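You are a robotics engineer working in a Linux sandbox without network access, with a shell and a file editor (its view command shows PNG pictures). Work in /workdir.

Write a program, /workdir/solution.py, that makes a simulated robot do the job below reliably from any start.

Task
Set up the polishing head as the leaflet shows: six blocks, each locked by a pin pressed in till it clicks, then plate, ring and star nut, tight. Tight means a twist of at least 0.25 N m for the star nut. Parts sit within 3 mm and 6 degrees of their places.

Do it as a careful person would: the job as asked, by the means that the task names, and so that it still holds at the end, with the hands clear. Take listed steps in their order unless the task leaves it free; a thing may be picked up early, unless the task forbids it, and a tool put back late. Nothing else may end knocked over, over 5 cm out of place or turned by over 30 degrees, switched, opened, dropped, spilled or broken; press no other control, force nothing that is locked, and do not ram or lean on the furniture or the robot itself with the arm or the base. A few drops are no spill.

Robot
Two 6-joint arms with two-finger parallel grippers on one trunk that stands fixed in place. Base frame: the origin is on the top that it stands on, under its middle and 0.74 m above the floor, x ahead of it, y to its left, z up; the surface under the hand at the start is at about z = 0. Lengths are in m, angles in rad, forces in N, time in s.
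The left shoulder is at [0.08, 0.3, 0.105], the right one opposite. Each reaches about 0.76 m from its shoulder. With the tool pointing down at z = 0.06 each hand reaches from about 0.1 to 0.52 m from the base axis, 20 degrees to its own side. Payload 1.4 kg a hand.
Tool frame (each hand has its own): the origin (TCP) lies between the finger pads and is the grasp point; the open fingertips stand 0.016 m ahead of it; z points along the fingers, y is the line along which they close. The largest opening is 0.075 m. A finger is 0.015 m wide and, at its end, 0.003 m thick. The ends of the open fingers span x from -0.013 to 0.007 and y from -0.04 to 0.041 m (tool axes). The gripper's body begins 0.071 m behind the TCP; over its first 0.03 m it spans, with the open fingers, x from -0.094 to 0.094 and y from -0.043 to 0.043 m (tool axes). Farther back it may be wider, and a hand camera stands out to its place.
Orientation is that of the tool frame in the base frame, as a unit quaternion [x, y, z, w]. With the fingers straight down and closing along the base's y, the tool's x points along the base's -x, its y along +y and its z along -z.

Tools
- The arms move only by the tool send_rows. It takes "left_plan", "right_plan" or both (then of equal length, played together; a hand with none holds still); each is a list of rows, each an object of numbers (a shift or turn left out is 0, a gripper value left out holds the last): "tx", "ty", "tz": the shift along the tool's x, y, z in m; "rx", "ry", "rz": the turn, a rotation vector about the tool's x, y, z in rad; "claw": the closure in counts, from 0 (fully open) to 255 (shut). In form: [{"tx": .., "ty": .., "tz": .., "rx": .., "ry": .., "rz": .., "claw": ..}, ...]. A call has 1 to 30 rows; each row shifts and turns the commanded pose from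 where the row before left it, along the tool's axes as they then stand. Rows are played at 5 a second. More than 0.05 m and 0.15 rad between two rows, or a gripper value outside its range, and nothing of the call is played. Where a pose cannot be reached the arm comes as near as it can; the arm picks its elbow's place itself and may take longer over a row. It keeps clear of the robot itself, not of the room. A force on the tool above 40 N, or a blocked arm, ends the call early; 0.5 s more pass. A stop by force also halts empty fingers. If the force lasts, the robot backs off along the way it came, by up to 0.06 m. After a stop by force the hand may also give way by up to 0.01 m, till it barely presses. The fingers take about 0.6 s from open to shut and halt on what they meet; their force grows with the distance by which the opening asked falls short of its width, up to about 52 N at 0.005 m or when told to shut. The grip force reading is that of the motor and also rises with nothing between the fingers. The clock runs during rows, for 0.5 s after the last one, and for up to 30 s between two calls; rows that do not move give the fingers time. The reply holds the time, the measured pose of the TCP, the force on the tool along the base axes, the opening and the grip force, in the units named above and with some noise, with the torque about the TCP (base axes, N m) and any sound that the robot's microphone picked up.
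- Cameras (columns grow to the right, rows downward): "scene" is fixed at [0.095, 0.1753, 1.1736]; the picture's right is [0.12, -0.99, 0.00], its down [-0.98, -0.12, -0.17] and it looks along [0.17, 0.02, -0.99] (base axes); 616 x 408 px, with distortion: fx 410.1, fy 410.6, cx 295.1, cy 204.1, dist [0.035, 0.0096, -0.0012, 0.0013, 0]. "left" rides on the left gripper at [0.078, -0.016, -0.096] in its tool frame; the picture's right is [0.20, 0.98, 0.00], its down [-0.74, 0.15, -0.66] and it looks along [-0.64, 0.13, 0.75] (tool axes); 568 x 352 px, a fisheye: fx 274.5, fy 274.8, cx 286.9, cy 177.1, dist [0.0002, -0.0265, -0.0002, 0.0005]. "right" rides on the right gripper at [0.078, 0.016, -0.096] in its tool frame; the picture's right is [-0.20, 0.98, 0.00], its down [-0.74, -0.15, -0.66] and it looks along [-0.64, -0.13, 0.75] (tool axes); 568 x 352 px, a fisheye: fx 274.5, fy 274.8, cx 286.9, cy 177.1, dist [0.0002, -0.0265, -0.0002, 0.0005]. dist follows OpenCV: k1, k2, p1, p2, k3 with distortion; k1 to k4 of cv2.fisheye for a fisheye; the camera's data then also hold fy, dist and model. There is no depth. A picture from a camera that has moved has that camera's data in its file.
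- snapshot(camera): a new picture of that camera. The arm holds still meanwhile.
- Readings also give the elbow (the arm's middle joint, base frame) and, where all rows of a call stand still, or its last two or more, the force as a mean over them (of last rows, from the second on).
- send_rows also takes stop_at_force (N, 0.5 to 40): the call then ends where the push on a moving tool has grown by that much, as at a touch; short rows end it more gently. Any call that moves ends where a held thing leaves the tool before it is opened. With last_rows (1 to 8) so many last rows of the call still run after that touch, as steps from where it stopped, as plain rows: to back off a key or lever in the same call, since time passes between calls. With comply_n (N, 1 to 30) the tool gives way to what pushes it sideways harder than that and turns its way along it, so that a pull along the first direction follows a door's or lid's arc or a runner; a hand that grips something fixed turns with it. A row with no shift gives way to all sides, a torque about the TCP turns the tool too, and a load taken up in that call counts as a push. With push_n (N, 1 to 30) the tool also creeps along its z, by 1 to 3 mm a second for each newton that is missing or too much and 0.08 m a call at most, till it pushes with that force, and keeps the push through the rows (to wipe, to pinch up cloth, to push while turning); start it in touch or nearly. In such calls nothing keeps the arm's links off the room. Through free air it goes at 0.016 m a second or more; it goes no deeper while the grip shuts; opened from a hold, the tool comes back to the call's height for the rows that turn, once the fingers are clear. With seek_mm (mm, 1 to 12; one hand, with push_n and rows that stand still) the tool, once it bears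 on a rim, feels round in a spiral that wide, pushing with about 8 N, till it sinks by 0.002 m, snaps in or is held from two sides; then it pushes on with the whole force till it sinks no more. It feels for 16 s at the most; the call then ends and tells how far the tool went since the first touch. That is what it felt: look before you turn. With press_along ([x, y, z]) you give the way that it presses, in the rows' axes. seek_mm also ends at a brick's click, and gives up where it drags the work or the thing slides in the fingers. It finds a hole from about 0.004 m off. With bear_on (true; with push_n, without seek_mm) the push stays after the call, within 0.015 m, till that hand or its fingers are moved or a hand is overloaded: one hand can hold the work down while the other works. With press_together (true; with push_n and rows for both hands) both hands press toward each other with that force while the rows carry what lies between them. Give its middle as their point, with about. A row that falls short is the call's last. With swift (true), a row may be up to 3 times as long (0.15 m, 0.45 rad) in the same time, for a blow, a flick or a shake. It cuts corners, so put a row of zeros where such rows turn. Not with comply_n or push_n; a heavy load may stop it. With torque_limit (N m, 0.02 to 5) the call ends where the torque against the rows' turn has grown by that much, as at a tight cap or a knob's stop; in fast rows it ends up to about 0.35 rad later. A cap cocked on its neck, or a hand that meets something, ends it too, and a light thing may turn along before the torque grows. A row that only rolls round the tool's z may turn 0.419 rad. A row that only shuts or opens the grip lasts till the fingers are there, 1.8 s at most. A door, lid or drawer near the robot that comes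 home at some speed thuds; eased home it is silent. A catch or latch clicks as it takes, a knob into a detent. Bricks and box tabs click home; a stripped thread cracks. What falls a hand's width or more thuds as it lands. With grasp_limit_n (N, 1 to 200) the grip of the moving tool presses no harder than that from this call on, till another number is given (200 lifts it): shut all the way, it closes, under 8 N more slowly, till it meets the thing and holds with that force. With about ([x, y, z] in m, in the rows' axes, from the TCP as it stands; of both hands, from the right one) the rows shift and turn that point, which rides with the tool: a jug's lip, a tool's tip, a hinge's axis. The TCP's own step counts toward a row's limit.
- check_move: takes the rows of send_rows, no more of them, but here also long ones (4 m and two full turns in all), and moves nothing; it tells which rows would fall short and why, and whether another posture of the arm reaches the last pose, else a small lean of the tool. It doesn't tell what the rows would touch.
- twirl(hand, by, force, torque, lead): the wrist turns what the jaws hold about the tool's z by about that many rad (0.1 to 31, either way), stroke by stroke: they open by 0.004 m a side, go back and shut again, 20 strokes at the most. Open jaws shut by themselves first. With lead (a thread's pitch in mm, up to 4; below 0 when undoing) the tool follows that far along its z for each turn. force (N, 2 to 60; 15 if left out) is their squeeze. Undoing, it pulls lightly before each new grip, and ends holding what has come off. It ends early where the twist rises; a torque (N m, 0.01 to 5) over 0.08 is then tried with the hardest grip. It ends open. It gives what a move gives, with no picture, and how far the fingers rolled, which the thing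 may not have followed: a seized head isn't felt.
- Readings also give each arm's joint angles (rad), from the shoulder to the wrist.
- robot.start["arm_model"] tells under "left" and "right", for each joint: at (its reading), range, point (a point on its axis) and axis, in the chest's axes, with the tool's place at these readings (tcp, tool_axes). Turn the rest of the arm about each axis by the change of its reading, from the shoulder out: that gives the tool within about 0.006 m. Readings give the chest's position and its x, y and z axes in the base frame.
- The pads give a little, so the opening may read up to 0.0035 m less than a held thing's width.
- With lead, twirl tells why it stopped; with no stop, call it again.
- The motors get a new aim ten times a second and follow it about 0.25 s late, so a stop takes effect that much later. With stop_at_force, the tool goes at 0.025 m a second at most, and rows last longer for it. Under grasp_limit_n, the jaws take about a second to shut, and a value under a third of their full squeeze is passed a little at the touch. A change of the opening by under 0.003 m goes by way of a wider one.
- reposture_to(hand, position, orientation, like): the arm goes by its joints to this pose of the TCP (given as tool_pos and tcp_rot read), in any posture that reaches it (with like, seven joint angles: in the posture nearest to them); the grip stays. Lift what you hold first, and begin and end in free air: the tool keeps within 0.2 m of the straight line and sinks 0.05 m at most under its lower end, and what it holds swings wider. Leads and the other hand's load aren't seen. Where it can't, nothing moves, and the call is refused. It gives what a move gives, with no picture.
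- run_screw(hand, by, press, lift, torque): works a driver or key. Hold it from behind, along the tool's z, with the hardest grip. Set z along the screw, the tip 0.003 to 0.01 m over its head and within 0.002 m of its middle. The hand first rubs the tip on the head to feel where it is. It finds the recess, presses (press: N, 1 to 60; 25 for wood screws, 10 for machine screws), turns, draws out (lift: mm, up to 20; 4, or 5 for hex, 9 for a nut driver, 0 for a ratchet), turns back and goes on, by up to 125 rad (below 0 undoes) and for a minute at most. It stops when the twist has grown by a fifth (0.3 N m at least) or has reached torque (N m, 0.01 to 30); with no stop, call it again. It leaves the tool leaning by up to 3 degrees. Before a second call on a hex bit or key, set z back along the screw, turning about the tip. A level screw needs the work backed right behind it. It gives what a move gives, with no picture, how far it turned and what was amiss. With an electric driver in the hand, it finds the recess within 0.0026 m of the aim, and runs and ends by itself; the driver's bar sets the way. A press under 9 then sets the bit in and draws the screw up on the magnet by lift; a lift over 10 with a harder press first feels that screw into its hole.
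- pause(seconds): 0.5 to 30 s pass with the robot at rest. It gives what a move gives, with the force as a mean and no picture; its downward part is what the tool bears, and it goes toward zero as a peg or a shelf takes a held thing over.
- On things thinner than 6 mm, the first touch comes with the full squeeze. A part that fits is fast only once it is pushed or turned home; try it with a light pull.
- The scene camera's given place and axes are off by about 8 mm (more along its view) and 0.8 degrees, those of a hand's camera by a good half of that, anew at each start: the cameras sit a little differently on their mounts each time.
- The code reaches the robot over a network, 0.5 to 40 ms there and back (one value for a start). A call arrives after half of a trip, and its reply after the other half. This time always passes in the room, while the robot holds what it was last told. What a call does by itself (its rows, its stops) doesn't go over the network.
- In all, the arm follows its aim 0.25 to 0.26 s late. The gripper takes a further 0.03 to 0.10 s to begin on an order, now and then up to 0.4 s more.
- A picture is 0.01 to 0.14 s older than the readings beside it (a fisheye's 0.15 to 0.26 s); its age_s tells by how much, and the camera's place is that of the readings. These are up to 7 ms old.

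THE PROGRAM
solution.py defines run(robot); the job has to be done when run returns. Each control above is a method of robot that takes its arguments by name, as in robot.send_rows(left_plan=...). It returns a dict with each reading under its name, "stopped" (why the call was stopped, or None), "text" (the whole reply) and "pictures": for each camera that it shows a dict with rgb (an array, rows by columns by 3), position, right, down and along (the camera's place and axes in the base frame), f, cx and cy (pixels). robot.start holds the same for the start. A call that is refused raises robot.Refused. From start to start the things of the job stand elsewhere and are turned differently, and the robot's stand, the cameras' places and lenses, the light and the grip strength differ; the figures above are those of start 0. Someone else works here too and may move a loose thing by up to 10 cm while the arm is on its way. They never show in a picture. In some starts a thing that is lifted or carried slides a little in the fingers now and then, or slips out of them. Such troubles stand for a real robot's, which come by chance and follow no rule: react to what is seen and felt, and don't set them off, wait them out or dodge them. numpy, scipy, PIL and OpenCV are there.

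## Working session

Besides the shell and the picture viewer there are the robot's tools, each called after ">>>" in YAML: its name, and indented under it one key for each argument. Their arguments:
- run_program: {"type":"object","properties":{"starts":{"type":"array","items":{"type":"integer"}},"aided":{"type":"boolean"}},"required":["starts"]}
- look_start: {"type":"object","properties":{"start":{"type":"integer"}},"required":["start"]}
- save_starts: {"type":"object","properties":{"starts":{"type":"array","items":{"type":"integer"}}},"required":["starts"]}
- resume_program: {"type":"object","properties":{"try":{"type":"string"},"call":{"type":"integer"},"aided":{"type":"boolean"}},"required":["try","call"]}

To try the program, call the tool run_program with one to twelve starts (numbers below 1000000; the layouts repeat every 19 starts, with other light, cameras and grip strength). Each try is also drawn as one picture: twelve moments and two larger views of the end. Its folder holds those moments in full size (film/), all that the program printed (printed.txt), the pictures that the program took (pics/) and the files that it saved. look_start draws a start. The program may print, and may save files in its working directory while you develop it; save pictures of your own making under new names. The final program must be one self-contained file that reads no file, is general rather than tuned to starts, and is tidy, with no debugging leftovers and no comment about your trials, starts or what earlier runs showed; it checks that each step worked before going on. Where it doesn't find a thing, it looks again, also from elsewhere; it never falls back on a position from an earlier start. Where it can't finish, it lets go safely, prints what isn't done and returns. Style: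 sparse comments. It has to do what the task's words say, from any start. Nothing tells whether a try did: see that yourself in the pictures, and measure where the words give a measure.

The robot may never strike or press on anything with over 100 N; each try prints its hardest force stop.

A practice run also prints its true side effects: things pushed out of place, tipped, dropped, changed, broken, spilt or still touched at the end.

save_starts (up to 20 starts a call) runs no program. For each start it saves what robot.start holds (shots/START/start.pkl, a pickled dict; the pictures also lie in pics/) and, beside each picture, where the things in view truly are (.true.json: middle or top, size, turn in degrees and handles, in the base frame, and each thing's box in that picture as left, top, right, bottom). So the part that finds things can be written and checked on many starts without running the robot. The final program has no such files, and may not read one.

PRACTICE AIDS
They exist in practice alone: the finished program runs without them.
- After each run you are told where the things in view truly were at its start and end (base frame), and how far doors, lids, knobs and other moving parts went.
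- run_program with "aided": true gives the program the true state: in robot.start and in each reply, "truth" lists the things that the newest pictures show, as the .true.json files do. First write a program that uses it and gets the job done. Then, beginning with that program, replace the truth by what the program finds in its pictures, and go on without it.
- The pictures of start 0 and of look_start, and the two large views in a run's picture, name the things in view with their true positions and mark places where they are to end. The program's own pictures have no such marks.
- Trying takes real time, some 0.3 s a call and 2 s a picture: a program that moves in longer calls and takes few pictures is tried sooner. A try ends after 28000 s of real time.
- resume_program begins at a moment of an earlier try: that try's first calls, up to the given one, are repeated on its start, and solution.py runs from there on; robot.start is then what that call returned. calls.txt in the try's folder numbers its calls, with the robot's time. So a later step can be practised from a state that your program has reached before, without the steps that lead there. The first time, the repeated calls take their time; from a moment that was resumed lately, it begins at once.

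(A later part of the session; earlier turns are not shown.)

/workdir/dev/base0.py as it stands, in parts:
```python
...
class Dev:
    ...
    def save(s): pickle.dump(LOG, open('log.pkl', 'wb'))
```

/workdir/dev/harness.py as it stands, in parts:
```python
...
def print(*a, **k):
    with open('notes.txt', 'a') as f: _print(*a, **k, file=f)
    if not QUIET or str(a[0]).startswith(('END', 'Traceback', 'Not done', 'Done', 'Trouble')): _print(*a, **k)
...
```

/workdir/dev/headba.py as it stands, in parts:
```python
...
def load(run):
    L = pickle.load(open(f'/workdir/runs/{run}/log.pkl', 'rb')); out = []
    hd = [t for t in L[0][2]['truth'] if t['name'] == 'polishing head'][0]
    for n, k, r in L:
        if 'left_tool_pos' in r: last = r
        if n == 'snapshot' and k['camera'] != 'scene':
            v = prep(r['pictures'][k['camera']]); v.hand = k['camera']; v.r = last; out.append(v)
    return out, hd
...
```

>>> run_program:
  starts: [66,67,68,69,70,71,72,73,74,75,76,97]

```text
start 66: the program ran to its end; ended at 1131 s after 768 calls; force stops 0; side effects: none; picture: runs/052_start66/film.png
truly, at the start (base frame, m): polishing head middle [0.305, 0.106, 0.04], turned -92.0 degrees; abrasive block middle [0.271, 0.305, 0.029], turned 3.0 degrees; abrasive block middle [0.256, 0.439, 0.029], turned -34.0 degrees; abrasive block middle [0.118, 0.452, 0.029], turned -170.0 degrees; abrasive block middle [0.466, 0.318, 0.029], turned -26.0 degrees; abrasive block middle [0.4, 0.4, 0.029], turned 5.0 degrees; abrasive block middle [0.44, 0.477, 0.029], turned 165.0 degrees; clamp plate middle [0.481, -0.145, 0.008], turned 179.0 degrees; water ring middle [0.554, -0.254, 0.006], turned 35.0 degrees; lock pin middle [0.215, -0.122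, 0.021], turned -120.0 degrees; lock pin middle [0.188, -0.169, 0.021], turned -120.0 degrees; lock pin middle [0.161, -0.216, 0.021], turned -120.0 degrees; lock pin middle [0.333, -0.126, 0.017], turned -33.0 degrees; lock pin middle [0.374, -0.196, 0.017], turned 65.0 degrees; lock pin middle [0.208, -0.243, 0.021], turned -120.0 degrees; star nut middle [0.464, -0.281, 0.008], turned -126.0 degrees
truly, at the end (base frame, m): polishing head middle [0.305, 0.106, 0.04], turned -92.0 degrees; abrasive block middle [0.377, 0.144, 0.061], turned 27.0 degrees; abrasive block middle [0.233, 0.069, 0.061], turned -152.0 degrees; abrasive block middle [0.309, 0.187, 0.061], turned 87.0 degrees; abrasive block middle [0.374, 0.063, 0.061], turned -32.0 degrees; abrasive block middle [0.302, 0.025, 0.061], turned -92.0 degrees; abrasive block middle [0.237, 0.15, 0.061], turned 148.0 degrees; clamp plate middle [0.306, 0.105, 0.05], turned -131.0 degrees; water ring middle [0.305, 0.105, 0.063], turned 107.0 degrees; lock pin middle [0.191, 0.046, 0.05], turned -106.0 degrees; lock pin middle [0.42, 0.166, 0.05], turned -21.0 degrees; lock pin middle [0.196, 0.175, 0.05], turned 75.0 degrees; lock pin middle [0.311, 0.236, 0.05], turned -151.0 degrees; lock pin middle [0.3, -0.023, 0.05], turned -64.0 degrees; star nut middle [0.305, 0.106, 0.077], turned -120.0 degrees; pin holder middle [0.212, -0.183, 0.007], turned -120.0 degrees
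Trouble: the block has slipped from the fingers.
A block has to be looked for again.
Trouble: the ring has slipped from the fingers.
A ring has to be looked for again.
The star nut holds a twist of 0.62 N m as read.
Done: the polishing head is set up.

start 67: the program ran to its end; ended at 1178 s after 792 calls; force stops 0; side effects: none; picture: runs/052_start67/film.png
truly, at the start (base frame, m): polishing head middle [0.335, -0.025, 0.04], turned -90.0 degrees; abrasive block middle [0.261, 0.187, 0.029], turned -89.0 degrees; abrasive block middle [0.212, 0.33, 0.029], turned 166.0 degrees; abrasive block middle [0.355, 0.425, 0.029], turned -118.0 degrees; abrasive block middle [0.373, 0.177, 0.029], turned -8.0 degrees; abrasive block middle [0.399, 0.326, 0.029], turned 1.0 degrees; abrasive block middle [0.544, 0.373, 0.029], turned 132.0 degrees; clamp plate middle [0.418, -0.249, 0.008], turned -94.0 degrees; water ring middle [0.417, -0.401, 0.006], turned 49.0 degrees; lock pin middle [0.263, -0.211, 0.021], turned -90.0 degrees; lock pin middle [0.137, -0.141, 0.017], turned 109.0 degrees; lock pin middle [0.263, -0.319, 0.021], turned -90.0 degrees; lock pin middle [0.317, -0.211, 0.021], turned -90.0 degrees; lock pin middle [0.317, -0.265, 0.021], turned -90.0 degrees; lock pin middle [0.317, -0.319, 0.021], turned -90.0 degrees; star nut middle [0.311, -0.45, 0.008], turned 120.0 degrees
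truly, at the end (base frame, m): polishing head middle [0.335, -0.025, 0.04], turned -90.0 degrees; abrasive block middle [0.405, -0.065, 0.061], turned -30.0 degrees; abrasive block middle [0.405, 0.016, 0.061], turned 30.0 degrees; abrasive block middle [0.265, 0.016, 0.061], turned 150.0 degrees; abrasive block middle [0.335, -0.106, 0.061], turned -90.0 degrees; abrasive block middle [0.265, -0.065, 0.061], turned -150.0 degrees; abrasive block middle [0.335, 0.057, 0.061], turned 90.0 degrees; clamp plate middle [0.335, -0.025, 0.05], turned -64.0 degrees; water ring middle [0.335, -0.025, 0.063], turned 99.0 degrees; lock pin middle [0.335, 0.105, 0.05], turned -121.0 degrees; lock pin middle [0.447, 0.04, 0.05], turned 8.0 degrees; lock pin middle [0.223, -0.089, 0.05], turned 73.0 degrees; lock pin middle [0.447, -0.089, 0.05], turned -143.0 degrees; lock pin middle [0.335, -0.154, 0.05], turned -167.0 degrees; lock pin middle [0.223, 0.04, 0.05], turned 59.0 degrees; star nut middle [0.335, -0.025, 0.077], turned 93.0 degrees
A block has to be looked for again.
Trouble: the block has been moved.
A holder has to be looked for again.
The star nut holds a twist of 0.62 N m as read.
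Done: the polishing head is set up.

start 68: the program ran to its end; ended at 1068 s after 723 calls; force stops 0; side effects: none; picture: runs/052_start68/film.png
truly, at the start (base frame, m): polishing head middle [0.384, 0.039, 0.04], turned -89.0 degrees; abrasive block middle [0.242, 0.253, 0.029], turned 32.0 degrees; abrasive block middle [0.231, 0.38, 0.029], turned 38.0 degrees; abrasive block middle [0.347, 0.357, 0.029], turned -84.0 degrees; abrasive block middle [0.381, 0.243, 0.029], turned -25.0 degrees; abrasive block middle [0.567, 0.353, 0.029], turned 65.0 degrees; abrasive block middle [0.473, 0.449, 0.029], turned 78.0 degrees; clamp plate middle [0.495, -0.222, 0.008], turned 94.0 degrees; water ring middle [0.474, -0.347, 0.006], turned -116.0 degrees; lock pin middle [0.205, -0.157, 0.021], turned -80.0 degrees; lock pin middle [0.214, -0.21, 0.021], turned -80.0 degrees; lock pin middle [0.245, -0.323, 0.017], turned -91.0 degrees; lock pin middle [0.391, -0.16, 0.017], turned 163.0 degrees; lock pin middle [0.267, -0.201, 0.021], turned -80.0 degrees; lock pin middle [0.379, -0.241, 0.017], turned 4.0 degrees; star nut middle [0.393, -0.481, 0.008], turned 28.0 degrees
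truly, at the end (base frame, m): polishing head middle [0.384, 0.039, 0.04], turned -89.0 degrees; abrasive block middle [0.382, 0.12, 0.061], turned 91.0 degrees; abrasive block middle [0.314, -0.003, 0.061], turned -149.0 degrees; abrasive block middle [0.313, 0.078, 0.061], turned 151.0 degrees; abrasive block middle [0.455, -0.001, 0.061], turned -28.0 degrees; abrasive block middle [0.453, 0.081, 0.061], turned 31.0 degrees; abrasive block middle [0.386, -0.043, 0.061], turned -88.0 degrees; clamp plate middle [0.383, 0.038, 0.05], turned 124.0 degrees; water ring middle [0.384, 0.039, 0.063], turned -61.0 degrees; lock pin middle [0.495, 0.106, 0.05], turned 23.0 degrees; lock pin middle [0.381, 0.168, 0.05], turned -107.0 degrees; lock pin middle [0.387, -0.091, 0.05], turned -156.0 degrees; lock pin middle [0.273, -0.028, 0.05], turned 171.0 degrees; lock pin middle [0.27, 0.101, 0.05], turned 155.0 degrees; star nut middle [0.384, 0.039, 0.077], turned 49.0 degrees; pin holder middle [0.242, -0.205, 0.007], turned -80.0 degrees
A holder has to be looked for again.
The star nut holds a twist of 0.59 N m as read.
Done: the polishing head is set up.

start 69: the program ran to its end; ended at 1214 s after 813 calls; force stops 0; side effects: none; picture: runs/052_start69/film.png
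truly, at the start (base frame, m): polishing head middle [0.352, 0.144, 0.04], turned 175.0 degrees; abrasive block middle [0.293, 0.391, 0.029], turned 174.0 degrees; abrasive block middle [0.233, 0.511, 0.029], turned -57.0 degrees; abrasive block middle [0.283, 0.656, 0.029], turned -178.0 degrees; abrasive block middle [0.419, 0.384, 0.029], turned -151.0 degrees; abrasive block middle [0.34, 0.511, 0.029], turned -71.0 degrees; abrasive block middle [0.49, 0.548, 0.029], turned 36.0 degrees; clamp plate middle [0.501, -0.105, 0.008], turned -170.0 degrees; water ring middle [0.456, -0.236, 0.006], turned -165.0 degrees; lock pin middle [0.235, -0.143, 0.017], turned 145.0 degrees; lock pin middle [0.106, -0.018, 0.017], turned 86.0 degrees; lock pin middle [0.143, -0.137, 0.017], turned -153.0 degrees; lock pin middle [0.376, -0.085, 0.021], turned -102.0 degrees; lock pin middle [0.365, -0.138, 0.021], turned -102.0 degrees; lock pin middle [0.353, -0.191, 0.021], turned -102.0 degrees; star nut middle [0.405, -0.321, 0.008], turned 128.0 degrees
truly, at the end (base frame, m): polishing head middle [0.352, 0.144, 0.04], turned 175.0 degrees; abrasive block middle [0.319, 0.218, 0.061], turned 115.0 degrees; abrasive block middle [0.386, 0.07, 0.061], turned -65.0 degrees; abrasive block middle [0.399, 0.21, 0.061], turned 55.0 degrees; abrasive block middle [0.271, 0.152, 0.061], turned 174.0 degrees; abrasive block middle [0.305, 0.078, 0.061], turned -125.0 degrees; abrasive block middle [0.434, 0.136, 0.061], turned -6.0 degrees; clamp plate middle [0.352, 0.143, 0.05], turned -165.0 degrees; water ring middle [0.352, 0.143, 0.063], turned -101.0 degrees; lock pin middle [0.481, 0.132, 0.05], turned -151.0 degrees; lock pin middle [0.298, 0.262, 0.05], turned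 -100.0 degrees; lock pin middle [0.278, 0.038, 0.05], turned 177.0 degrees; lock pin middle [0.427, 0.25, 0.05], turned 11.0 degrees; lock pin middle [0.407, 0.026, 0.05], turned -145.0 degrees; lock pin middle [0.223, 0.156, 0.05], turned 107.0 degrees; star nut middle [0.352, 0.144, 0.077], turned 144.0 degrees
Trouble: the plate has slipped from the fingers.
A plate has to be looked for again.
The star nut holds a twist of 0.64 N m as read.
Done: the polishing head is set up.

start 70: the program ran to its end; ended at 1222 s after 828 calls; force stops 0; side effects: none; picture: runs/052_start70/film.png
truly, at the start (base frame, m): polishing head middle [0.303, 0.253, 0.04], turned -95.0 degrees; abrasive block middle [0.131, 0.456, 0.029], turned 0.0 degrees; abrasive block middle [0.253, 0.573, 0.029], turned -41.0 degrees; abrasive block middle [0.152, 0.568, 0.029], turned -72.0 degrees; abrasive block middle [0.363, 0.457, 0.029], turned -6.0 degrees; abrasive block middle [0.426, 0.575, 0.029], turned -15.0 degrees; abrasive block middle [0.496, 0.669, 0.029], turned 88.0 degrees; clamp plate middle [0.475, 0.006, 0.008], turned -107.0 degrees; water ring middle [0.416, -0.1, 0.006], turned 166.0 degrees; lock pin middle [0.291, 0.052, 0.021], turned -93.0 degrees; lock pin middle [0.166, -0.044, 0.017], turned -148.0 degrees; lock pin middle [0.284, -0.056, 0.021], turned -93.0 degrees; lock pin middle [0.345, 0.048, 0.021], turned -93.0 degrees; lock pin middle [0.341, -0.005, 0.021], turned -93.0 degrees; lock pin middle [0.338, -0.059, 0.021], turned -93.0 degrees; star nut middle [0.262, -0.14, 0.008], turned -160.0 degrees
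truly, at the end (base frame, m): polishing head middle [0.303, 0.253, 0.04], turned -95.0 degrees; abrasive block middle [0.378, 0.287, 0.061], turned 25.0 degrees; abrasive block middle [0.23, 0.218, 0.061], turned -155.0 degrees; abrasive block middle [0.237, 0.299, 0.061], turned 145.0 degrees; abrasive block middle [0.37, 0.206, 0.061], turned -35.0 degrees; abrasive block middle [0.296, 0.172, 0.061], turned -95.0 degrees; abrasive block middle [0.31, 0.334, 0.061], turned 85.0 degrees; clamp plate middle [0.303, 0.253, 0.05], turned -82.0 degrees; water ring middle [0.303, 0.253, 0.063], turned -155.0 degrees; lock pin middle [0.197, 0.327, 0.05], turned 77.0 degrees; lock pin middle [0.186, 0.198, 0.05], turned 141.0 degrees; lock pin middle [0.421, 0.307, 0.05], turned -7.0 degrees; lock pin middle [0.292, 0.124, 0.05], turned 149.0 degrees; lock pin middle [0.409, 0.178, 0.05], turned -79.0 degrees; star nut middle [0.303, 0.253, 0.077], turned 175.0 degrees; leaflet middle [0.666, 0.333, 0.133], turned -99.0 degrees
Trouble: the block has slipped from the fingers.
A block has to be looked for again.
Trouble: the block has slipped from the fingers.
A block has to be looked for again.
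A block has to be looked for again.
Trouble: the block has been moved.
A ring has to be looked for again.
A ring has to be looked for again.
The star nut holds a twist of 0.63 N m as read.
Done: the polishing head is set up.

start 71: the program ran to its end; ended at 1175 s after 786 calls; force stops 0; side effects: none; picture: runs/052_start71/film.png
truly, at the start (base frame, m): polishing head middle [0.291, 0.147, 0.04], turned -91.0 degrees; abrasive block middle [0.207, 0.335, 0.029], turned 4.0 degrees; abrasive block middle [0.321, 0.416, 0.029], turned -69.0 degrees; abrasive block middle [0.154, 0.591, 0.029], turned 137.0 degrees; abrasive block middle [0.426, 0.37, 0.029], turned -59.0 degrees; abrasive block middle [0.443, 0.488, 0.029], turned 179.0 degrees; abrasive block middle [0.348, 0.616, 0.029], turned -136.0 degrees; clamp plate middle [0.437, -0.135, 0.008], turned -66.0 degrees; water ring middle [0.527, -0.247, 0.006], turned 157.0 degrees; lock pin middle [0.102, -0.031, 0.017], turned 29.0 degrees; lock pin middle [0.111, -0.1, 0.017], turned -28.0 degrees; lock pin middle [0.179, -0.097, 0.017], turned -176.0 degrees; lock pin middle [0.323, -0.048, 0.021], turned -88.0 degrees; lock pin middle [0.325, -0.102, 0.021], turned -88.0 degrees; lock pin middle [0.345, -0.275, 0.017], turned -166.0 degrees; star nut middle [0.407, -0.362, 0.008], turned -4.0 degrees
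truly, at the end (base frame, m): polishing head middle [0.291, 0.147, 0.04], turned -91.0 degrees; abrasive block middle [0.29, 0.065, 0.061], turned -91.0 degrees; abrasive block middle [0.22, 0.107, 0.061], turned -151.0 degrees; abrasive block middle [0.362, 0.186, 0.061], turned 29.0 degrees; abrasive block middle [0.361, 0.105, 0.061], turned -31.0 degrees; abrasive block middle [0.292, 0.228, 0.061], turned 89.0 degrees; abrasive block middle [0.222, 0.188, 0.061], turned 149.0 degrees; clamp plate middle [0.291, 0.146, 0.05], turned -26.0 degrees; water ring middle [0.291, 0.146, 0.063], turned -138.0 degrees; lock pin middle [0.18, 0.213, 0.05], turned -37.0 degrees; lock pin middle [0.29, 0.017, 0.05], turned 166.0 degrees; lock pin middle [0.293, 0.276, 0.05], turned 50.0 degrees; lock pin middle [0.178, 0.083, 0.05], turned -17.0 degrees; star nut middle [0.291, 0.147, 0.077], turned -1.0 degrees
A holder has to be looked for again.
A holder has to be looked for again.
The star nut holds a twist of 0.61 N m as read.
Done: the polishing head is set up.

start 72: the program ran to its end; ended at 1142 s after 767 calls; force stops 0; side effects: none; picture: runs/052_start72/film.png
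truly, at the start (base frame, m): polishing head middle [0.346, 0.157, 0.04], turned -91.0 degrees; abrasive block middle [0.361, 0.374, 0.029], turned 7.0 degrees; abrasive block middle [0.231, 0.367, 0.029], turned -161.0 degrees; abrasive block middle [0.27, 0.472, 0.029], turned -39.0 degrees; abrasive block middle [0.496, 0.358, 0.029], turned 174.0 degrees; abrasive block middle [0.498, 0.473, 0.029], turned 74.0 degrees; abrasive block middle [0.4, 0.547, 0.029], turned -10.0 degrees; clamp plate middle [0.414, -0.069, 0.008], turned -101.0 degrees; water ring middle [0.516, -0.162, 0.006], turned 13.0 degrees; lock pin middle [0.167, -0.055, 0.021], turned -111.0 degrees; lock pin middle [0.148, -0.106, 0.021], turned -111.0 degrees; lock pin middle [0.129, -0.156, 0.021], turned -111.0 degrees; lock pin middle [0.218, -0.074, 0.021], turned -111.0 degrees; lock pin middle [0.199, -0.125, 0.021], turned -111.0 degrees; lock pin middle [0.18, -0.175, 0.021], turned -111.0 degrees; star nut middle [0.364, -0.212, 0.008], turned 61.0 degrees
truly, at the end (base frame, m): polishing head middle [0.346, 0.157, 0.04], turned -91.0 degrees; abrasive block middle [0.416, 0.115, 0.061], turned -31.0 degrees; abrasive block middle [0.418, 0.196, 0.061], turned 28.0 degrees; abrasive block middle [0.345, 0.075, 0.061], turned -91.0 degrees; abrasive block middle [0.277, 0.199, 0.061], turned 148.0 degrees; abrasive block middle [0.348, 0.238, 0.061], turned 89.0 degrees; abrasive block middle [0.275, 0.118, 0.061], turned -151.0 degrees; clamp plate middle [0.346, 0.157, 0.05], turned -95.0 degrees; water ring middle [0.346, 0.156, 0.063], turned 55.0 degrees; lock pin middle [0.349, 0.286, 0.05], turned 40.0 degrees; lock pin middle [0.235, 0.224, 0.05], turned -21.0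 degrees; lock pin middle [0.233, 0.094, 0.05], turned 171.0 degrees; lock pin middle [0.457, 0.09, 0.05], turned -68.0 degrees; lock pin middle [0.344, 0.027, 0.05], turned 136.0 degrees; star nut middle [0.346, 0.157, 0.077], turned 32.0 degrees
A block has to be looked for again.
Trouble: the block has been moved.
The star nut holds a twist of 0.66 N m as read.
Done: the polishing head is set up.

start 73: the program ran to its end; ended at 1204 s after 812 calls; force stops 0; side effects: none; picture: runs/052_start73/film.png
truly, at the start (base frame, m): polishing head middle [0.304, -0.053, 0.04], turned -179.0 degrees; abrasive block middle [0.225, 0.153, 0.029], turned 33.0 degrees; abrasive block middle [0.183, 0.273, 0.029], turned 122.0 degrees; abrasive block middle [0.272, 0.266, 0.029], turned -93.0 degrees; abrasive block middle [0.449, 0.152, 0.029], turned 166.0 degrees; abrasive block middle [0.464, 0.282, 0.029], turned -12.0 degrees; abrasive block middle [0.337, 0.356, 0.029], turned 15.0 degrees; clamp plate middle [0.484, -0.313, 0.008], turned -142.0 degrees; water ring middle [0.44, -0.477, 0.006], turned 37.0 degrees; lock pin middle [0.058, -0.141, 0.017], turned -138.0 degrees; lock pin middle [0.286, -0.335, 0.021], turned -80.0 degrees; lock pin middle [0.161, -0.383, 0.017], turned 70.0 degrees; lock pin middle [0.33, -0.273, 0.021], turned -80.0 degrees; lock pin middle [0.339, -0.326, 0.021], turned -80.0 degrees; lock pin middle [0.287, -0.486, 0.017], turned 76.0 degrees; star nut middle [0.236, -0.553, 0.008], turned -6.0 degrees
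truly, at the end (base frame, m): polishing head middle [0.304, -0.053, 0.04], turned -179.0 degrees; abrasive block middle [0.346, -0.123, 0.061], turned -59.0 degrees; abrasive block middle [0.344, 0.018, 0.061], turned 61.0 degrees; abrasive block middle [0.223, -0.054, 0.061], turned -180.0 degrees; abrasive block middle [0.263, 0.017, 0.061], turned 121.0 degrees; abrasive block middle [0.386, -0.052, 0.061], turned 1.0 degrees; abrasive block middle [0.265, -0.124, 0.061], turned -119.0 degrees; clamp plate middle [0.304, -0.053, 0.05], turned -93.0 degrees; water ring middle [0.304, -0.053, 0.063], turned 108.0 degrees; lock pin middle [0.367, 0.06, 0.05], turned -76.0 degrees; lock pin middle [0.241, -0.166, 0.05], turned 68.0 degrees; lock pin middle [0.238, 0.059, 0.05], turned 40.0 degrees; lock pin middle [0.175, -0.055, 0.05], turned 99.0 degrees; lock pin middle [0.434, -0.051, 0.05], turned 112.0 degrees; star nut middle [0.304, -0.053, 0.077], turned 38.0 degrees; pin holder middle [0.312, -0.33, 0.007], turned -81.0 degrees
A block has to be looked for again.
A block has to be looked for again.
Trouble: the block has been moved.
The star nut holds a twist of 0.67 N m as read.
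Done: the polishing head is set up.

start 74: the program ran to its end; ended at 1144 s after 786 calls; force stops 0; side effects: none; picture: runs/052_start74/film.png
truly, at the start (base frame, m): polishing head middle [0.309, 0.115, 0.04], turned -94.0 degrees; abrasive block middle [0.173, 0.321, 0.029], turned 21.0 degrees; abrasive block middle [0.248, 0.429, 0.029], turned -128.0 degrees; abrasive block middle [0.315, 0.32, 0.029], turned 7.0 degrees; abrasive block middle [0.413, 0.364, 0.029], turned 0.0 degrees; abrasive block middle [0.369, 0.531, 0.029], turned 22.0 degrees; clamp plate middle [0.415, -0.153, 0.008], turned -68.0 degrees; water ring middle [0.236, -0.316, 0.006], turned 118.0 degrees; lock pin middle [0.212, -0.098, 0.021], turned -79.0 degrees; lock pin middle [0.222, -0.151, 0.021], turned -79.0 degrees; lock pin middle [0.076, -0.1, 0.017], turned 74.0 degrees; lock pin middle [0.265, -0.087, 0.021], turned -79.0 degrees; lock pin middle [0.275, -0.14, 0.021], turned -79.0 degrees; lock pin middle [0.285, -0.194, 0.021], turned -79.0 degrees; star nut middle [0.383, -0.346, 0.008], turned 37.0 degrees; pin holder middle [0.248, -0.146, 0.007], turned -79.0 degrees
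truly, at the end (base frame, m): polishing head middle [0.309, 0.115, 0.04], turned -94.0 degrees; abrasive block middle [0.315, 0.196, 0.061], turned 86.0 degrees; abrasive block middle [0.236, 0.08, 0.061], turned -154.0 degrees; abrasive block middle [0.243, 0.161, 0.061], turned 146.0 degrees; abrasive block middle [0.303, 0.033, 0.061], turned -94.0 degrees; abrasive block middle [0.376, 0.068, 0.061], turned -34.0 degrees; abrasive block middle [0.383, 0.15, 0.061], turned 26.0 degrees; clamp plate middle [0.309, 0.114, 0.05], turned -43.0 degrees; water ring middle [0.309, 0.114, 0.063], turned 107.0 degrees; lock pin middle [0.193, 0.059, 0.05], turned -161.0 degrees; lock pin middle [0.202, 0.188, 0.05], turned -65.0 degrees; lock pin middle [0.319, 0.244, 0.05], turned -94.0 degrees; lock pin middle [0.416, 0.042, 0.05], turned -54.0 degrees; lock pin middle [0.3, -0.015, 0.05], turned 175.0 degrees; star nut middle [0.309, 0.115, 0.077], turned 54.0 degrees; pin holder middle [0.248, -0.145, 0.007], turned -79.0 degrees
A block has to be looked for again.
A block has to be looked for again.
Trouble: the block has been moved.
A plate has to be looked for again.
Trouble: the plate has been moved.
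The star nut holds a twist of 0.64 N m as read.
Done: the polishing head is set up.

start 75: the program ran to its end; ended at 1233 s after 807 calls; force stops 0; side effects: none; picture: runs/052_start75/film.png
truly, at the start (base frame, m): polishing head middle [0.34, 0.15, 0.04], turned -90.0 degrees; abrasive block middle [0.29, 0.372, 0.029], turned 3.0 degrees; abrasive block middle [0.322, 0.503, 0.029], turned -38.0 degrees; abrasive block middle [0.147, 0.5, 0.029], turned 173.0 degrees; abrasive block middle [0.409, 0.377, 0.029], turned 35.0 degrees; abrasive block middle [0.464, 0.504, 0.029], turned 114.0 degrees; abrasive block middle [0.493, 0.649, 0.029], turned -88.0 degrees; clamp plate middle [0.503, -0.07, 0.008], turned -98.0 degrees; water ring middle [0.485, -0.209, 0.006], turned 129.0 degrees; lock pin middle [0.266, -0.029, 0.021], turned -90.0 degrees; lock pin middle [0.115, -0.007, 0.017], turned 131.0 degrees; lock pin middle [0.265, -0.137, 0.021], turned -90.0 degrees; lock pin middle [0.385, -0.025, 0.017], turned 174.0 degrees; lock pin middle [0.377, -0.078, 0.017], turned -117.0 degrees; lock pin middle [0.319, -0.137, 0.021], turned -90.0 degrees; star nut middle [0.42, -0.285, 0.008], turned 160.0 degrees
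truly, at the end (base frame, m): polishing head middle [0.34, 0.15, 0.04], turned -90.0 degrees; abrasive block middle [0.41, 0.109, 0.061], turned -31.0 degrees; abrasive block middle [0.339, 0.068, 0.061], turned -90.0 degrees; abrasive block middle [0.27, 0.191, 0.061], turned 150.0 degrees; abrasive block middle [0.41, 0.191, 0.061], turned 29.0 degrees; abrasive block middle [0.34, 0.231, 0.061], turned 90.0 degrees; abrasive block middle [0.269, 0.11, 0.061], turned -150.0 degrees; clamp plate middle [0.34, 0.15, 0.05], turned -67.0 degrees; water ring middle [0.34, 0.15, 0.063], turned 171.0 degrees; lock pin middle [0.34, 0.28, 0.05], turned 60.0 degrees; lock pin middle [0.228, 0.215, 0.05], turned -66.0 degrees; lock pin middle [0.34, 0.02, 0.05], turned -119.0 degrees; lock pin middle [0.452, 0.085, 0.05], turned -98.0 degrees; lock pin middle [0.228, 0.085, 0.05], turned -95.0 degrees; star nut middle [0.34, 0.15, 0.077], turned -169.0 degrees
A holder has to be looked for again.
The star nut holds a twist of 0.64 N m as read.
Done: the polishing head is set up.

start 76: the program ran to its end; ended at 1232 s after 810 calls; force stops 0; side effects: none; picture: runs/052_start76/film.png
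truly, at the start (base frame, m): polishing head middle [0.336, 0.141, 0.04], turned -85.0 degrees; abrasive block middle [0.255, 0.341, 0.029], turned 178.0 degrees; abrasive block middle [0.133, 0.468, 0.029], turned 149.0 degrees; abrasive block middle [0.264, 0.606, 0.029], turned 96.0 degrees; abrasive block middle [0.408, 0.356, 0.029], turned 40.0 degrees; abrasive block middle [0.347, 0.472, 0.029], turned -40.0 degrees; abrasive block middle [0.462, 0.475, 0.029], turned 94.0 degrees; clamp plate middle [0.438, -0.139, 0.008], turned -13.0 degrees; water ring middle [0.468, -0.241, 0.006], turned -103.0 degrees; lock pin middle [0.179, -0.07, 0.021], turned -109.0 degrees; lock pin middle [0.161, -0.121, 0.021], turned -109.0 degrees; lock pin middle [0.292, -0.329, 0.017], turned -169.0 degrees; lock pin middle [0.23, -0.088, 0.021], turned -109.0 degrees; lock pin middle [0.212, -0.139, 0.021], turned -109.0 degrees; lock pin middle [0.315, -0.252, 0.017], turned 117.0 degrees; star nut middle [0.403, -0.335, 0.008], turned -25.0 degrees
truly, at the end (base frame, m): polishing head middle [0.336, 0.141, 0.04], turned -85.0 degrees; abrasive block middle [0.263, 0.176, 0.061], turned 155.0 degrees; abrasive block middle [0.343, 0.06, 0.061], turned -85.0 degrees; abrasive block middle [0.403, 0.187, 0.061], turned 35.0 degrees; abrasive block middle [0.41, 0.106, 0.061], turned -25.0 degrees; abrasive block middle [0.269, 0.095, 0.061], turned -145.0 degrees; abrasive block middle [0.329, 0.222, 0.061], turned 95.0 degrees; clamp plate middle [0.336, 0.14, 0.05], turned 31.0 degrees; water ring middle [0.336, 0.14, 0.063], turned -59.0 degrees; lock pin middle [0.23, 0.067, 0.05], turned 165.0 degrees; lock pin middle [0.454, 0.086, 0.05], turned -62.0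 degrees; lock pin middle [0.347, 0.012, 0.05], turned 141.0 degrees; lock pin middle [0.325, 0.27, 0.05], turned 57.0 degrees; lock pin middle [0.219, 0.196, 0.05], turned 127.0 degrees; star nut middle [0.336, 0.141, 0.077], turned 27.0 degrees
A block has to be looked for again.
Trouble: the block has been moved.
A holder has to be looked for again.
A holder has to be looked for again.
A holder has to be looked for again.
The star nut holds a twist of 0.60 N m as read.
Done: the polishing head is set up.

start 97: the program ran to its end; ended at 1209 s after 811 calls; force stops 0; side effects: none; picture: runs/052_start97/film.png
truly, at the start (base frame, m): polishing head middle [0.294, -0.006, 0.04], turned -93.0 degrees; abrasive block middle [0.219, 0.2, 0.029], turned -149.0 degrees; abrasive block middle [0.278, 0.308, 0.029], turned -24.0 degrees; abrasive block middle [0.174, 0.428, 0.029], turned 172.0 degrees; abrasive block middle [0.38, 0.204, 0.029], turned 155.0 degrees; abrasive block middle [0.418, 0.323, 0.029], turned 32.0 degrees; abrasive block middle [0.472, 0.441, 0.029], turned -31.0 degrees; clamp plate middle [0.437, -0.229, 0.008], turned -94.0 degrees; water ring middle [0.461, -0.373, 0.006], turned -133.0 degrees; lock pin middle [0.26, -0.255, 0.021], turned -77.0 degrees; lock pin middle [0.136, -0.209, 0.012], turned 105.0 degrees; lock pin middle [0.196, -0.217, 0.017], turned -107.0 degrees; lock pin middle [0.312, -0.243, 0.021], turned -77.0 degrees; lock pin middle [0.325, -0.295, 0.021], turned -77.0 degrees; lock pin middle [0.338, -0.348, 0.021], turned -77.0 degrees; star nut middle [0.299, -0.466, 0.008], turned 101.0 degrees
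truly, at the end (base frame, m): polishing head middle [0.294, -0.006, 0.04], turned -93.0 degrees; abrasive block middle [0.226, 0.039, 0.061], turned 147.0 degrees; abrasive block middle [0.363, -0.05, 0.061], turned -33.0 degrees; abrasive block middle [0.366, 0.031, 0.061], turned 27.0 degrees; abrasive block middle [0.299, 0.075, 0.061], turned 87.0 degrees; abrasive block middle [0.29, -0.087, 0.061], turned -93.0 degrees; abrasive block middle [0.222, -0.042, 0.061], turned -153.0 degrees; clamp plate middle [0.294, -0.006, 0.05], turned -55.0 degrees; water ring middle [0.294, -0.006, 0.063], turned -73.0 degrees; lock pin middle [0.287, -0.135, 0.05], turned -159.0 degrees; lock pin middle [0.301, 0.124, 0.05], turned 175.0 degrees; lock pin middle [0.179, -0.065, 0.05], turned 63.0 degrees; lock pin middle [0.185, 0.065, 0.05], turned 69.0 degrees; star nut middle [0.294, -0.006, 0.077], turned 103.0 degrees; pin holder middle [0.299, -0.302, 0.007], turned -77.0 degrees
The star nut holds a twist of 0.67 N m as read.
Done: the polishing head is set up.
```

```bash
cd /workdir; ls runs/052_start71 runs/052_start71/film; ls runs/052_start71/pics | tail -8; for s in 66 67 68 69 70 71 72 73 74 75 76 97; do echo -n "$s: "; grep -ci "snap\|click" runs/052_start$s/calls.txt; done; tail -5 runs/052_start71/calls.txt; cat runs/052_start71/printed.txt
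```

```text
runs/052_start71:
calls.txt
film
film.png
pics
printed.txt
solution.py

runs/052_start71/film:
00_0s.png
01_50s.png
02_89s.png
03_128s.png
04_181s.png
05_261s.png
06_407s.png
07_564s.png
08_740s.png
09_872s.png
10_1028s.png
11_1175s.png
805_left.json
805_left.png
815_left.json
815_left.png
823_left.json
823_left.png
835_left.json
835_left.png
66: 143
67: 148
68: 136
69: 151
70: 158
71: 145
72: 140
73: 149
74: 143
75: 149
76: 153
97: 150
782 1167.7 s send_rows
783 1168.4 s send_rows
784 1169.5 s send_rows
785 1169.5 s check_move
786 1175.0 s send_rows
A holder has to be looked for again.
A holder has to be looked for again.
The star nut holds a twist of 0.61 N m as read.
Done: the polishing head is set up.
```

View /workdir/runs/052_start71/film.png

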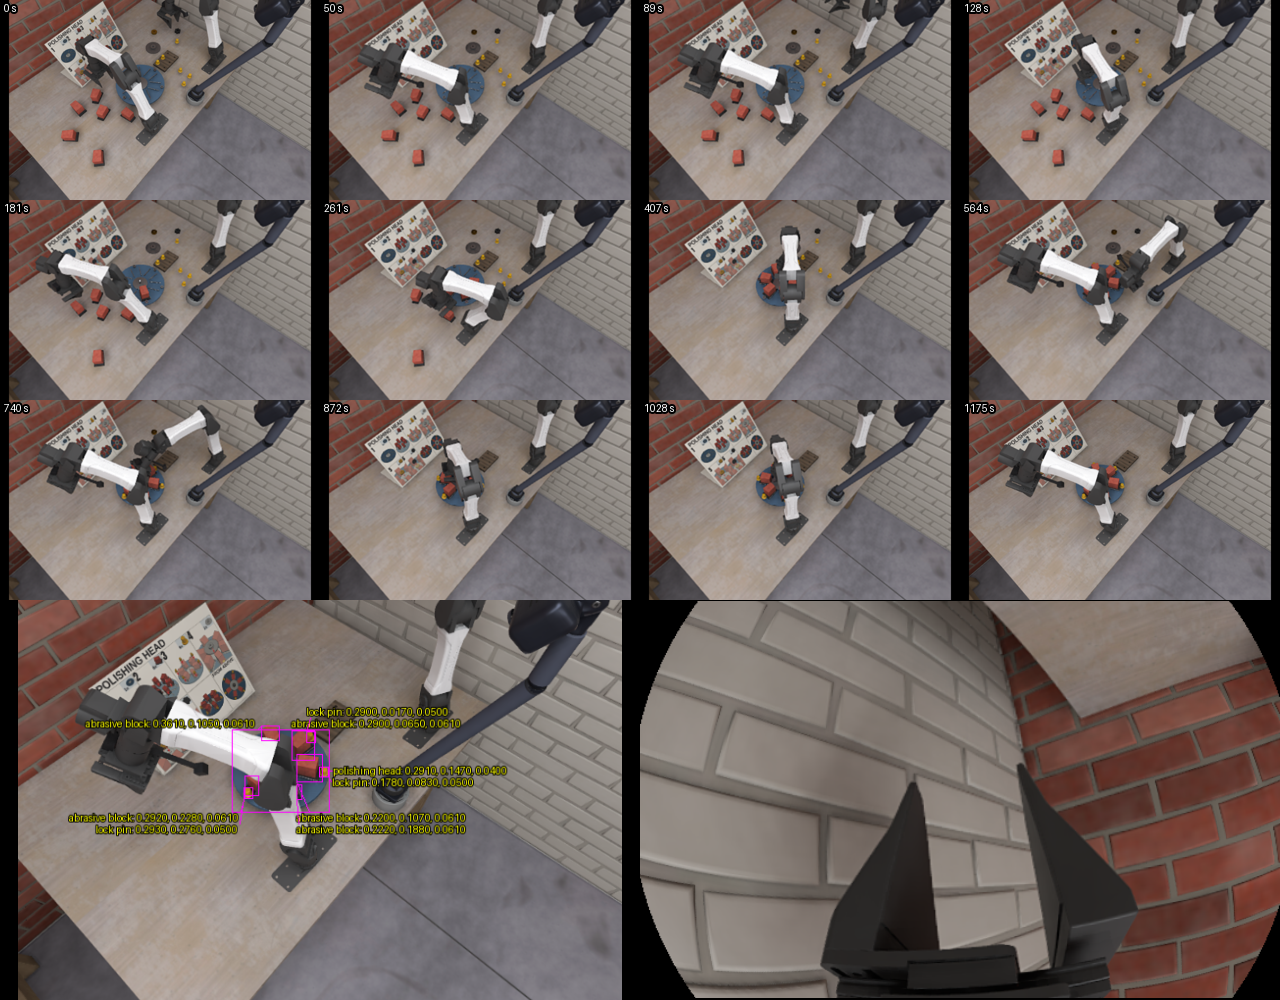

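```bash
cd /workdir; cat runs/052_start71/pics/835_left.json; cat > dev/endcheck.py <<'E'
import glob, json, sys, numpy as np, cv2
from PIL import Image, ImageDraw
starts=[66,67,68,69,70,71,72,73,74,75,76,97]
def yellow(rgb):
    hsv=cv2.cvtColor(rgb,cv2.COLOR_RGB2HSV)
    m=((hsv[...,0]>15)&(hsv[...,0]<35)&(hsv[...,1]>130)&(hsv[...,2]>70)).astype(np.uint8)
    m=cv2.morphologyEx(m,cv2.MORPH_CLOSE,np.ones((7,7)))
    n,_,st,_=cv2.connectedComponentsWithStats(m)
    a=np.sort(st[1:,4])[::-1]
    return a
tiles=[]
for s in starts:
    fs=sorted(glob.glob(f'runs/052_start{s}/pics/*_[lr]*.png'),key=lambda f:int(f.split('/')[-1].split('_')[0]))[-32:]
    best=None
    for f in fs:
        rgb=np.array(Image.open(f).convert('RGB')); a=yellow(rgb)
        sc=np.sqrt(np.minimum(a[:6],150)).sum()
        if best is None or sc>=best[0]: best=(sc,f,rgb,a[:7])
    print(s,best[1],best[3],len(glob.glob(f'runs/052_start{s}/pics/*.png')),fs[0],fs[-1])
    im=Image.fromarray(best[2]); ImageDraw.Draw(im).text((60,5),best[1][9:],fill='white'); tiles.append(np.array(im))
for k in range(2):
    t=tiles[6*k:6*k+6]
    Image.fromarray(np.vstack([np.hstack(t[i:i+2]) for i in (0,2,4)])).save(f'v/end052_{k}.png')
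E
python3 dev/endcheck.py
```

```text
{"position": [0.1993, 0.1298, 0.1754], "right": [-0.2245, 0.973, -0.0548], "down": [0.6345, 0.1886, 0.7496], "along": [0.7396, 0.1334, -0.6596], "f": 274.5, "cx": 286.9, "cy": 177.1, "fy": 274.8, "dist": [0.0002, -0.0265, -0.0002, 0.0005], "model": "fisheye", "age_s": 0.22}66 runs/052_start66/pics/681_right.png [538 505 420 355 128  93  52] 146 runs/052_start66/pics/620_right.png runs/052_start66/pics/814_left.png
67 runs/052_start67/pics/631_right.png [588 377 301 146 145  96  93] 151 runs/052_start67/pics/617_right.png runs/052_start67/pics/838_right.png
68 runs/052_start68/pics/623_right.png [1126  950  730  401  280   36   33] 139 runs/052_start68/pics/565_right.png runs/052_start68/pics/767_left.png
69 runs/052_start69/pics/664_right.png [1019  741  264  111   63   36   31] 154 runs/052_start69/pics/647_right.png runs/052_start69/pics/859_left.png
70 runs/052_start70/pics/734_left.png [1076  355  198   80   63   43   18] 161 runs/052_start70/pics/689_left.png runs/052_start70/pics/875_left.png
71 runs/052_start71/pics/675_right.png [764 504 448 409 178 130  63] 148 runs/052_start71/pics/619_right.png runs/052_start71/pics/835_left.png
72 runs/052_start72/pics/628_right.png [1213  423  196  148   94   72   21] 143 runs/052_start72/pics/597_right.png runs/052_start72/pics/813_left.png
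73 runs/052_start73/pics/693_right.png [834 230 214 123  82  76  18] 152 runs/052_start73/pics/636_right.png runs/052_start73/pics/857_right.png
74 runs/052_start74/pics/661_right.png [327 244 198 119 118  73  17] 146 runs/052_start74/pics/612_right.png runs/052_start74/pics/835_left.png
75 runs/052_start75/pics/619_right.png [1230  459  212  159  102   70   18] 152 runs/052_start75/pics/619_right.png runs/052_start75/pics/856_left.png
76 runs/052_start76/pics/742_left.png [779 764 319 162  98  68  10] 156 runs/052_start76/pics/654_right.png runs/052_start76/pics/861_left.png
97 runs/052_start97/pics/692_right.png [761 688 600 169  99  68  26] 153 runs/052_start97/pics/637_right.png runs/052_start97/pics/859_right.png
```

View /workdir/v/end052_0.png

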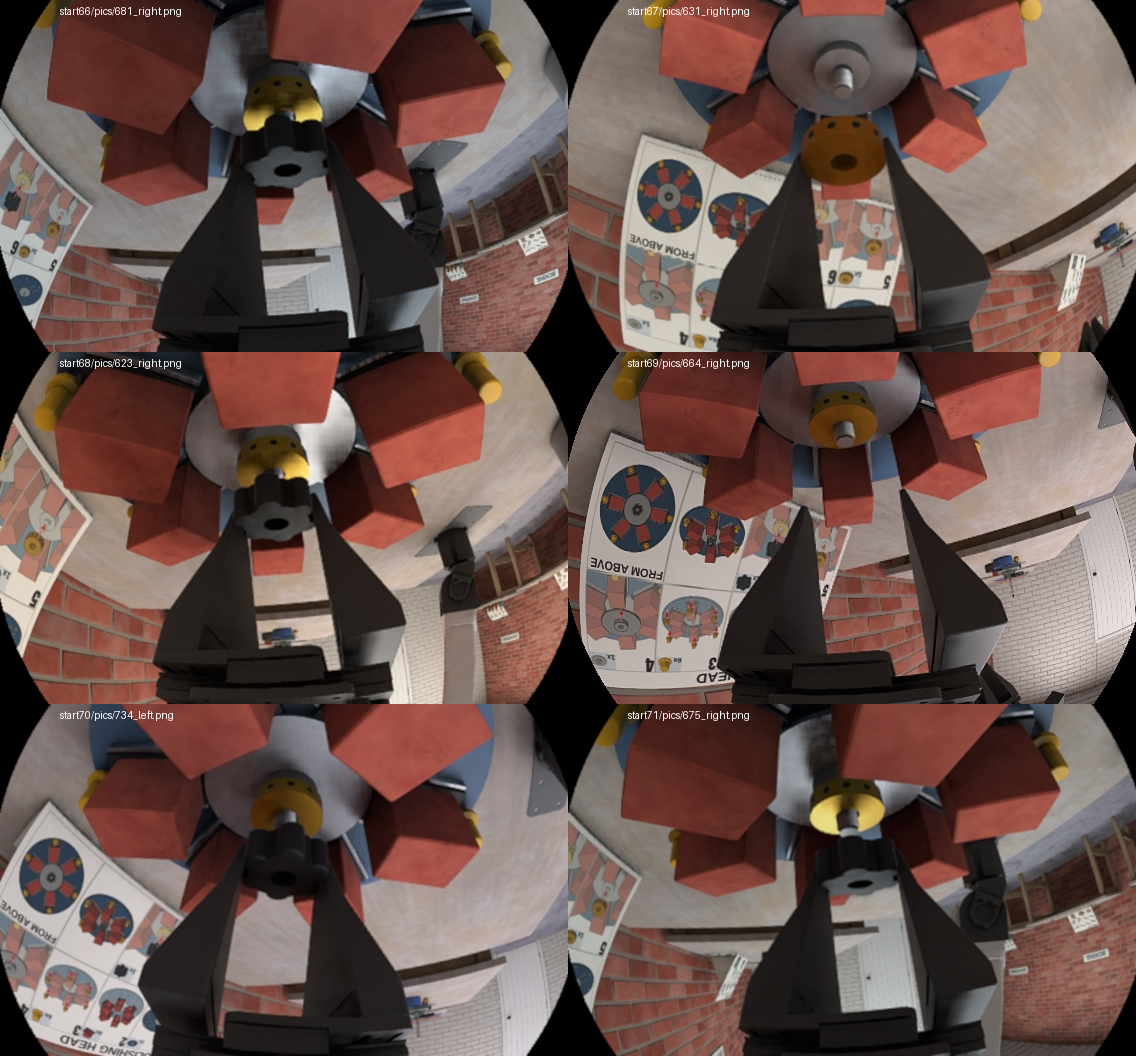

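View /workdir/v/end052_1.png

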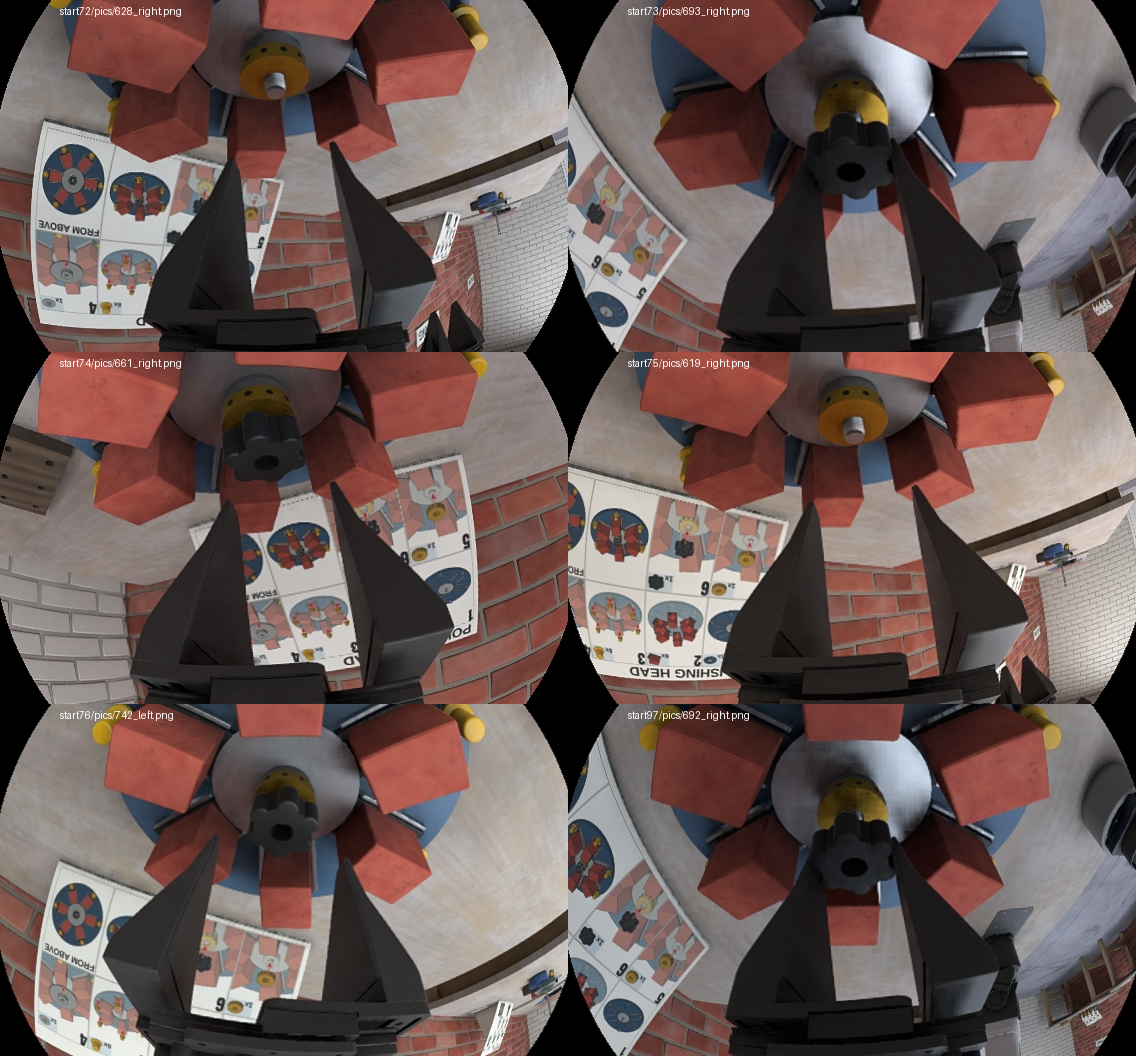

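```bash
cd /workdir; cat > dev/endcheck2.py <<'E'
import glob, json, numpy as np, cv2
from PIL import Image, ImageDraw
D={66:((.305,.106,-92),[(.191,.046),(.42,.166),(.196,.175),(.311,.236),(.3,-.023)]),
68:((.384,.039,-89),[(.495,.106),(.381,.168),(.387,-.091),(.273,-.028),(.27,.101)]),
70:((.303,.253,-95),[(.197,.327),(.186,.198),(.421,.307),(.292,.124),(.409,.178)]),
71:((.291,.147,-91),[(.18,.213),(.29,.017),(.293,.276),(.178,.083)]),
72:((.346,.157,-91),[(.349,.286),(.235,.224),(.233,.094),(.457,.09),(.344,.027)]),
73:((.304,-.053,-179),[(.367,.06),(.241,-.166),(.238,.059),(.175,-.055),(.434,-.051)]),
74:((.309,.115,-94),[(.193,.059),(.202,.188),(.319,.244),(.416,.042),(.3,-.015)]),
75:((.34,.15,-90),[(.34,.28),(.228,.215),(.34,.02),(.452,.085),(.228,.085)]),
76:((.336,.141,-85),[(.23,.067),(.454,.086),(.347,.012),(.325,.27),(.219,.196)]),
97:((.294,-.006,-93),[(.287,-.135),(.301,.124),(.179,-.065),(.185,.065)])}
tiles=[]
for s,((x,y,a),pins) in D.items():
    us=[np.array([np.cos(t),np.sin(t),0]) for t in np.radians(a+60*np.arange(6))]
    c=np.array([x,y,0]); seats=[c+.1295*u for u in us]
    d=np.array([[np.hypot(*(S[:2]-p)) for p in pins] for S in seats])
    print(s,'listed pins off by at most %.1f mm'%(d.min(0).max()*1e3))
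    fs=sorted(glob.glob(f'runs/052_start{s}/pics/*_[lr]*.png'),key=lambda f:-int(f.split('/')[-1].split('_')[0]))
    for S in [S for S,m in zip(seats,d.min(1)) if m>.01]:
        P=S+[0,0,.056]
        for f in fs:
            j=json.load(open(f[:-3]+'json')); o=np.array(j['position'])
            v=np.array([j['right'],j['down'],j['along']])@(P-o)
            th=np.arctan2(np.hypot(*v[:2]),v[2]); r=th*(1+sum(k*th**(2*i+2) for i,k in enumerate(j['dist'])))
            px=np.array([j['cx'],j['cy']])+j['f']*r*v[:2]/np.hypot(*v[:2])
            if th>1.0 or not(30<px[0]<538 and 25<px[1]<150): continue
            ray=P+np.linspace(0,1,200)[:,None]*(o-P)-c
            if any(((abs(ray@u-.081)<.032)&(abs(ray@np.cross([0,0,1],u))<.024)&(ray[:,2]<.093)).any() for u in us): continue
            im=Image.open(f).convert('RGB').crop((px[0]-75,px[1]-60,px[0]+75,px[1]+90)).resize((300,300),Image.BICUBIC)
            ImageDraw.Draw(im).text((5,285),f[9:]+' %.2f %.2f'%tuple(S[:2]),fill='white'); tiles.append(np.array(im)); break
        else: print('none',s,S)
while len(tiles)%4: tiles.append(tiles[0]*0)
Image.fromarray(np.vstack([np.hstack(tiles[i:i+4]) for i in range(0,len(tiles),4)])).save('v/end052_pins.png')
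E
python3 dev/endcheck2.py; cmp solution.py runs/052_start71/solution.py && echo same; sed -n 1,18p solution.py; grep -n "print(" solution.py; grep -n "truth\|open(\|sleep" solution.py
```

```text
66 listed pins off by at most 1.6 mm
68 listed pins off by at most 1.1 mm
70 listed pins off by at most 1.0 mm
71 listed pins off by at most 1.4 mm
72 listed pins off by at most 0.9 mm
73 listed pins off by at most 1.2 mm
74 listed pins off by at most 1.0 mm
75 listed pins off by at most 0.5 mm
76 listed pins off by at most 0.7 mm
97 listed pins off by at most 0.7 mm
same
"""Sets up the polishing head: six blocks, six lock pins, clamp plate, water ring and star nut."""
import contextlib
import functools
import itertools
from types import SimpleNamespace

import cv2
import numpy as np
from scipy.optimize import least_squares, linear_sum_assignment
from scipy.spatial import ConvexHull
from scipy.spatial.transform import Rotation

MM = 0.001
DEG = np.pi / 180
UP = np.array([0.0, 0.0, 1.0])
DOWN = np.diag([-1.0, 1.0, -1.0])


853:        print(f'A {thing.kind} has to be looked for again.')
1766:                print(f'The star nut holds a twist of {twist_read:.2f} N m as read.')
1869:                print(f'Trouble: {trouble}.')
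1937:                print(f'Trouble: {trouble}.')
1960:        print('Not done: ' + ', '.join(left) + '.' if left else 'Done: the polishing head is set up.')
```

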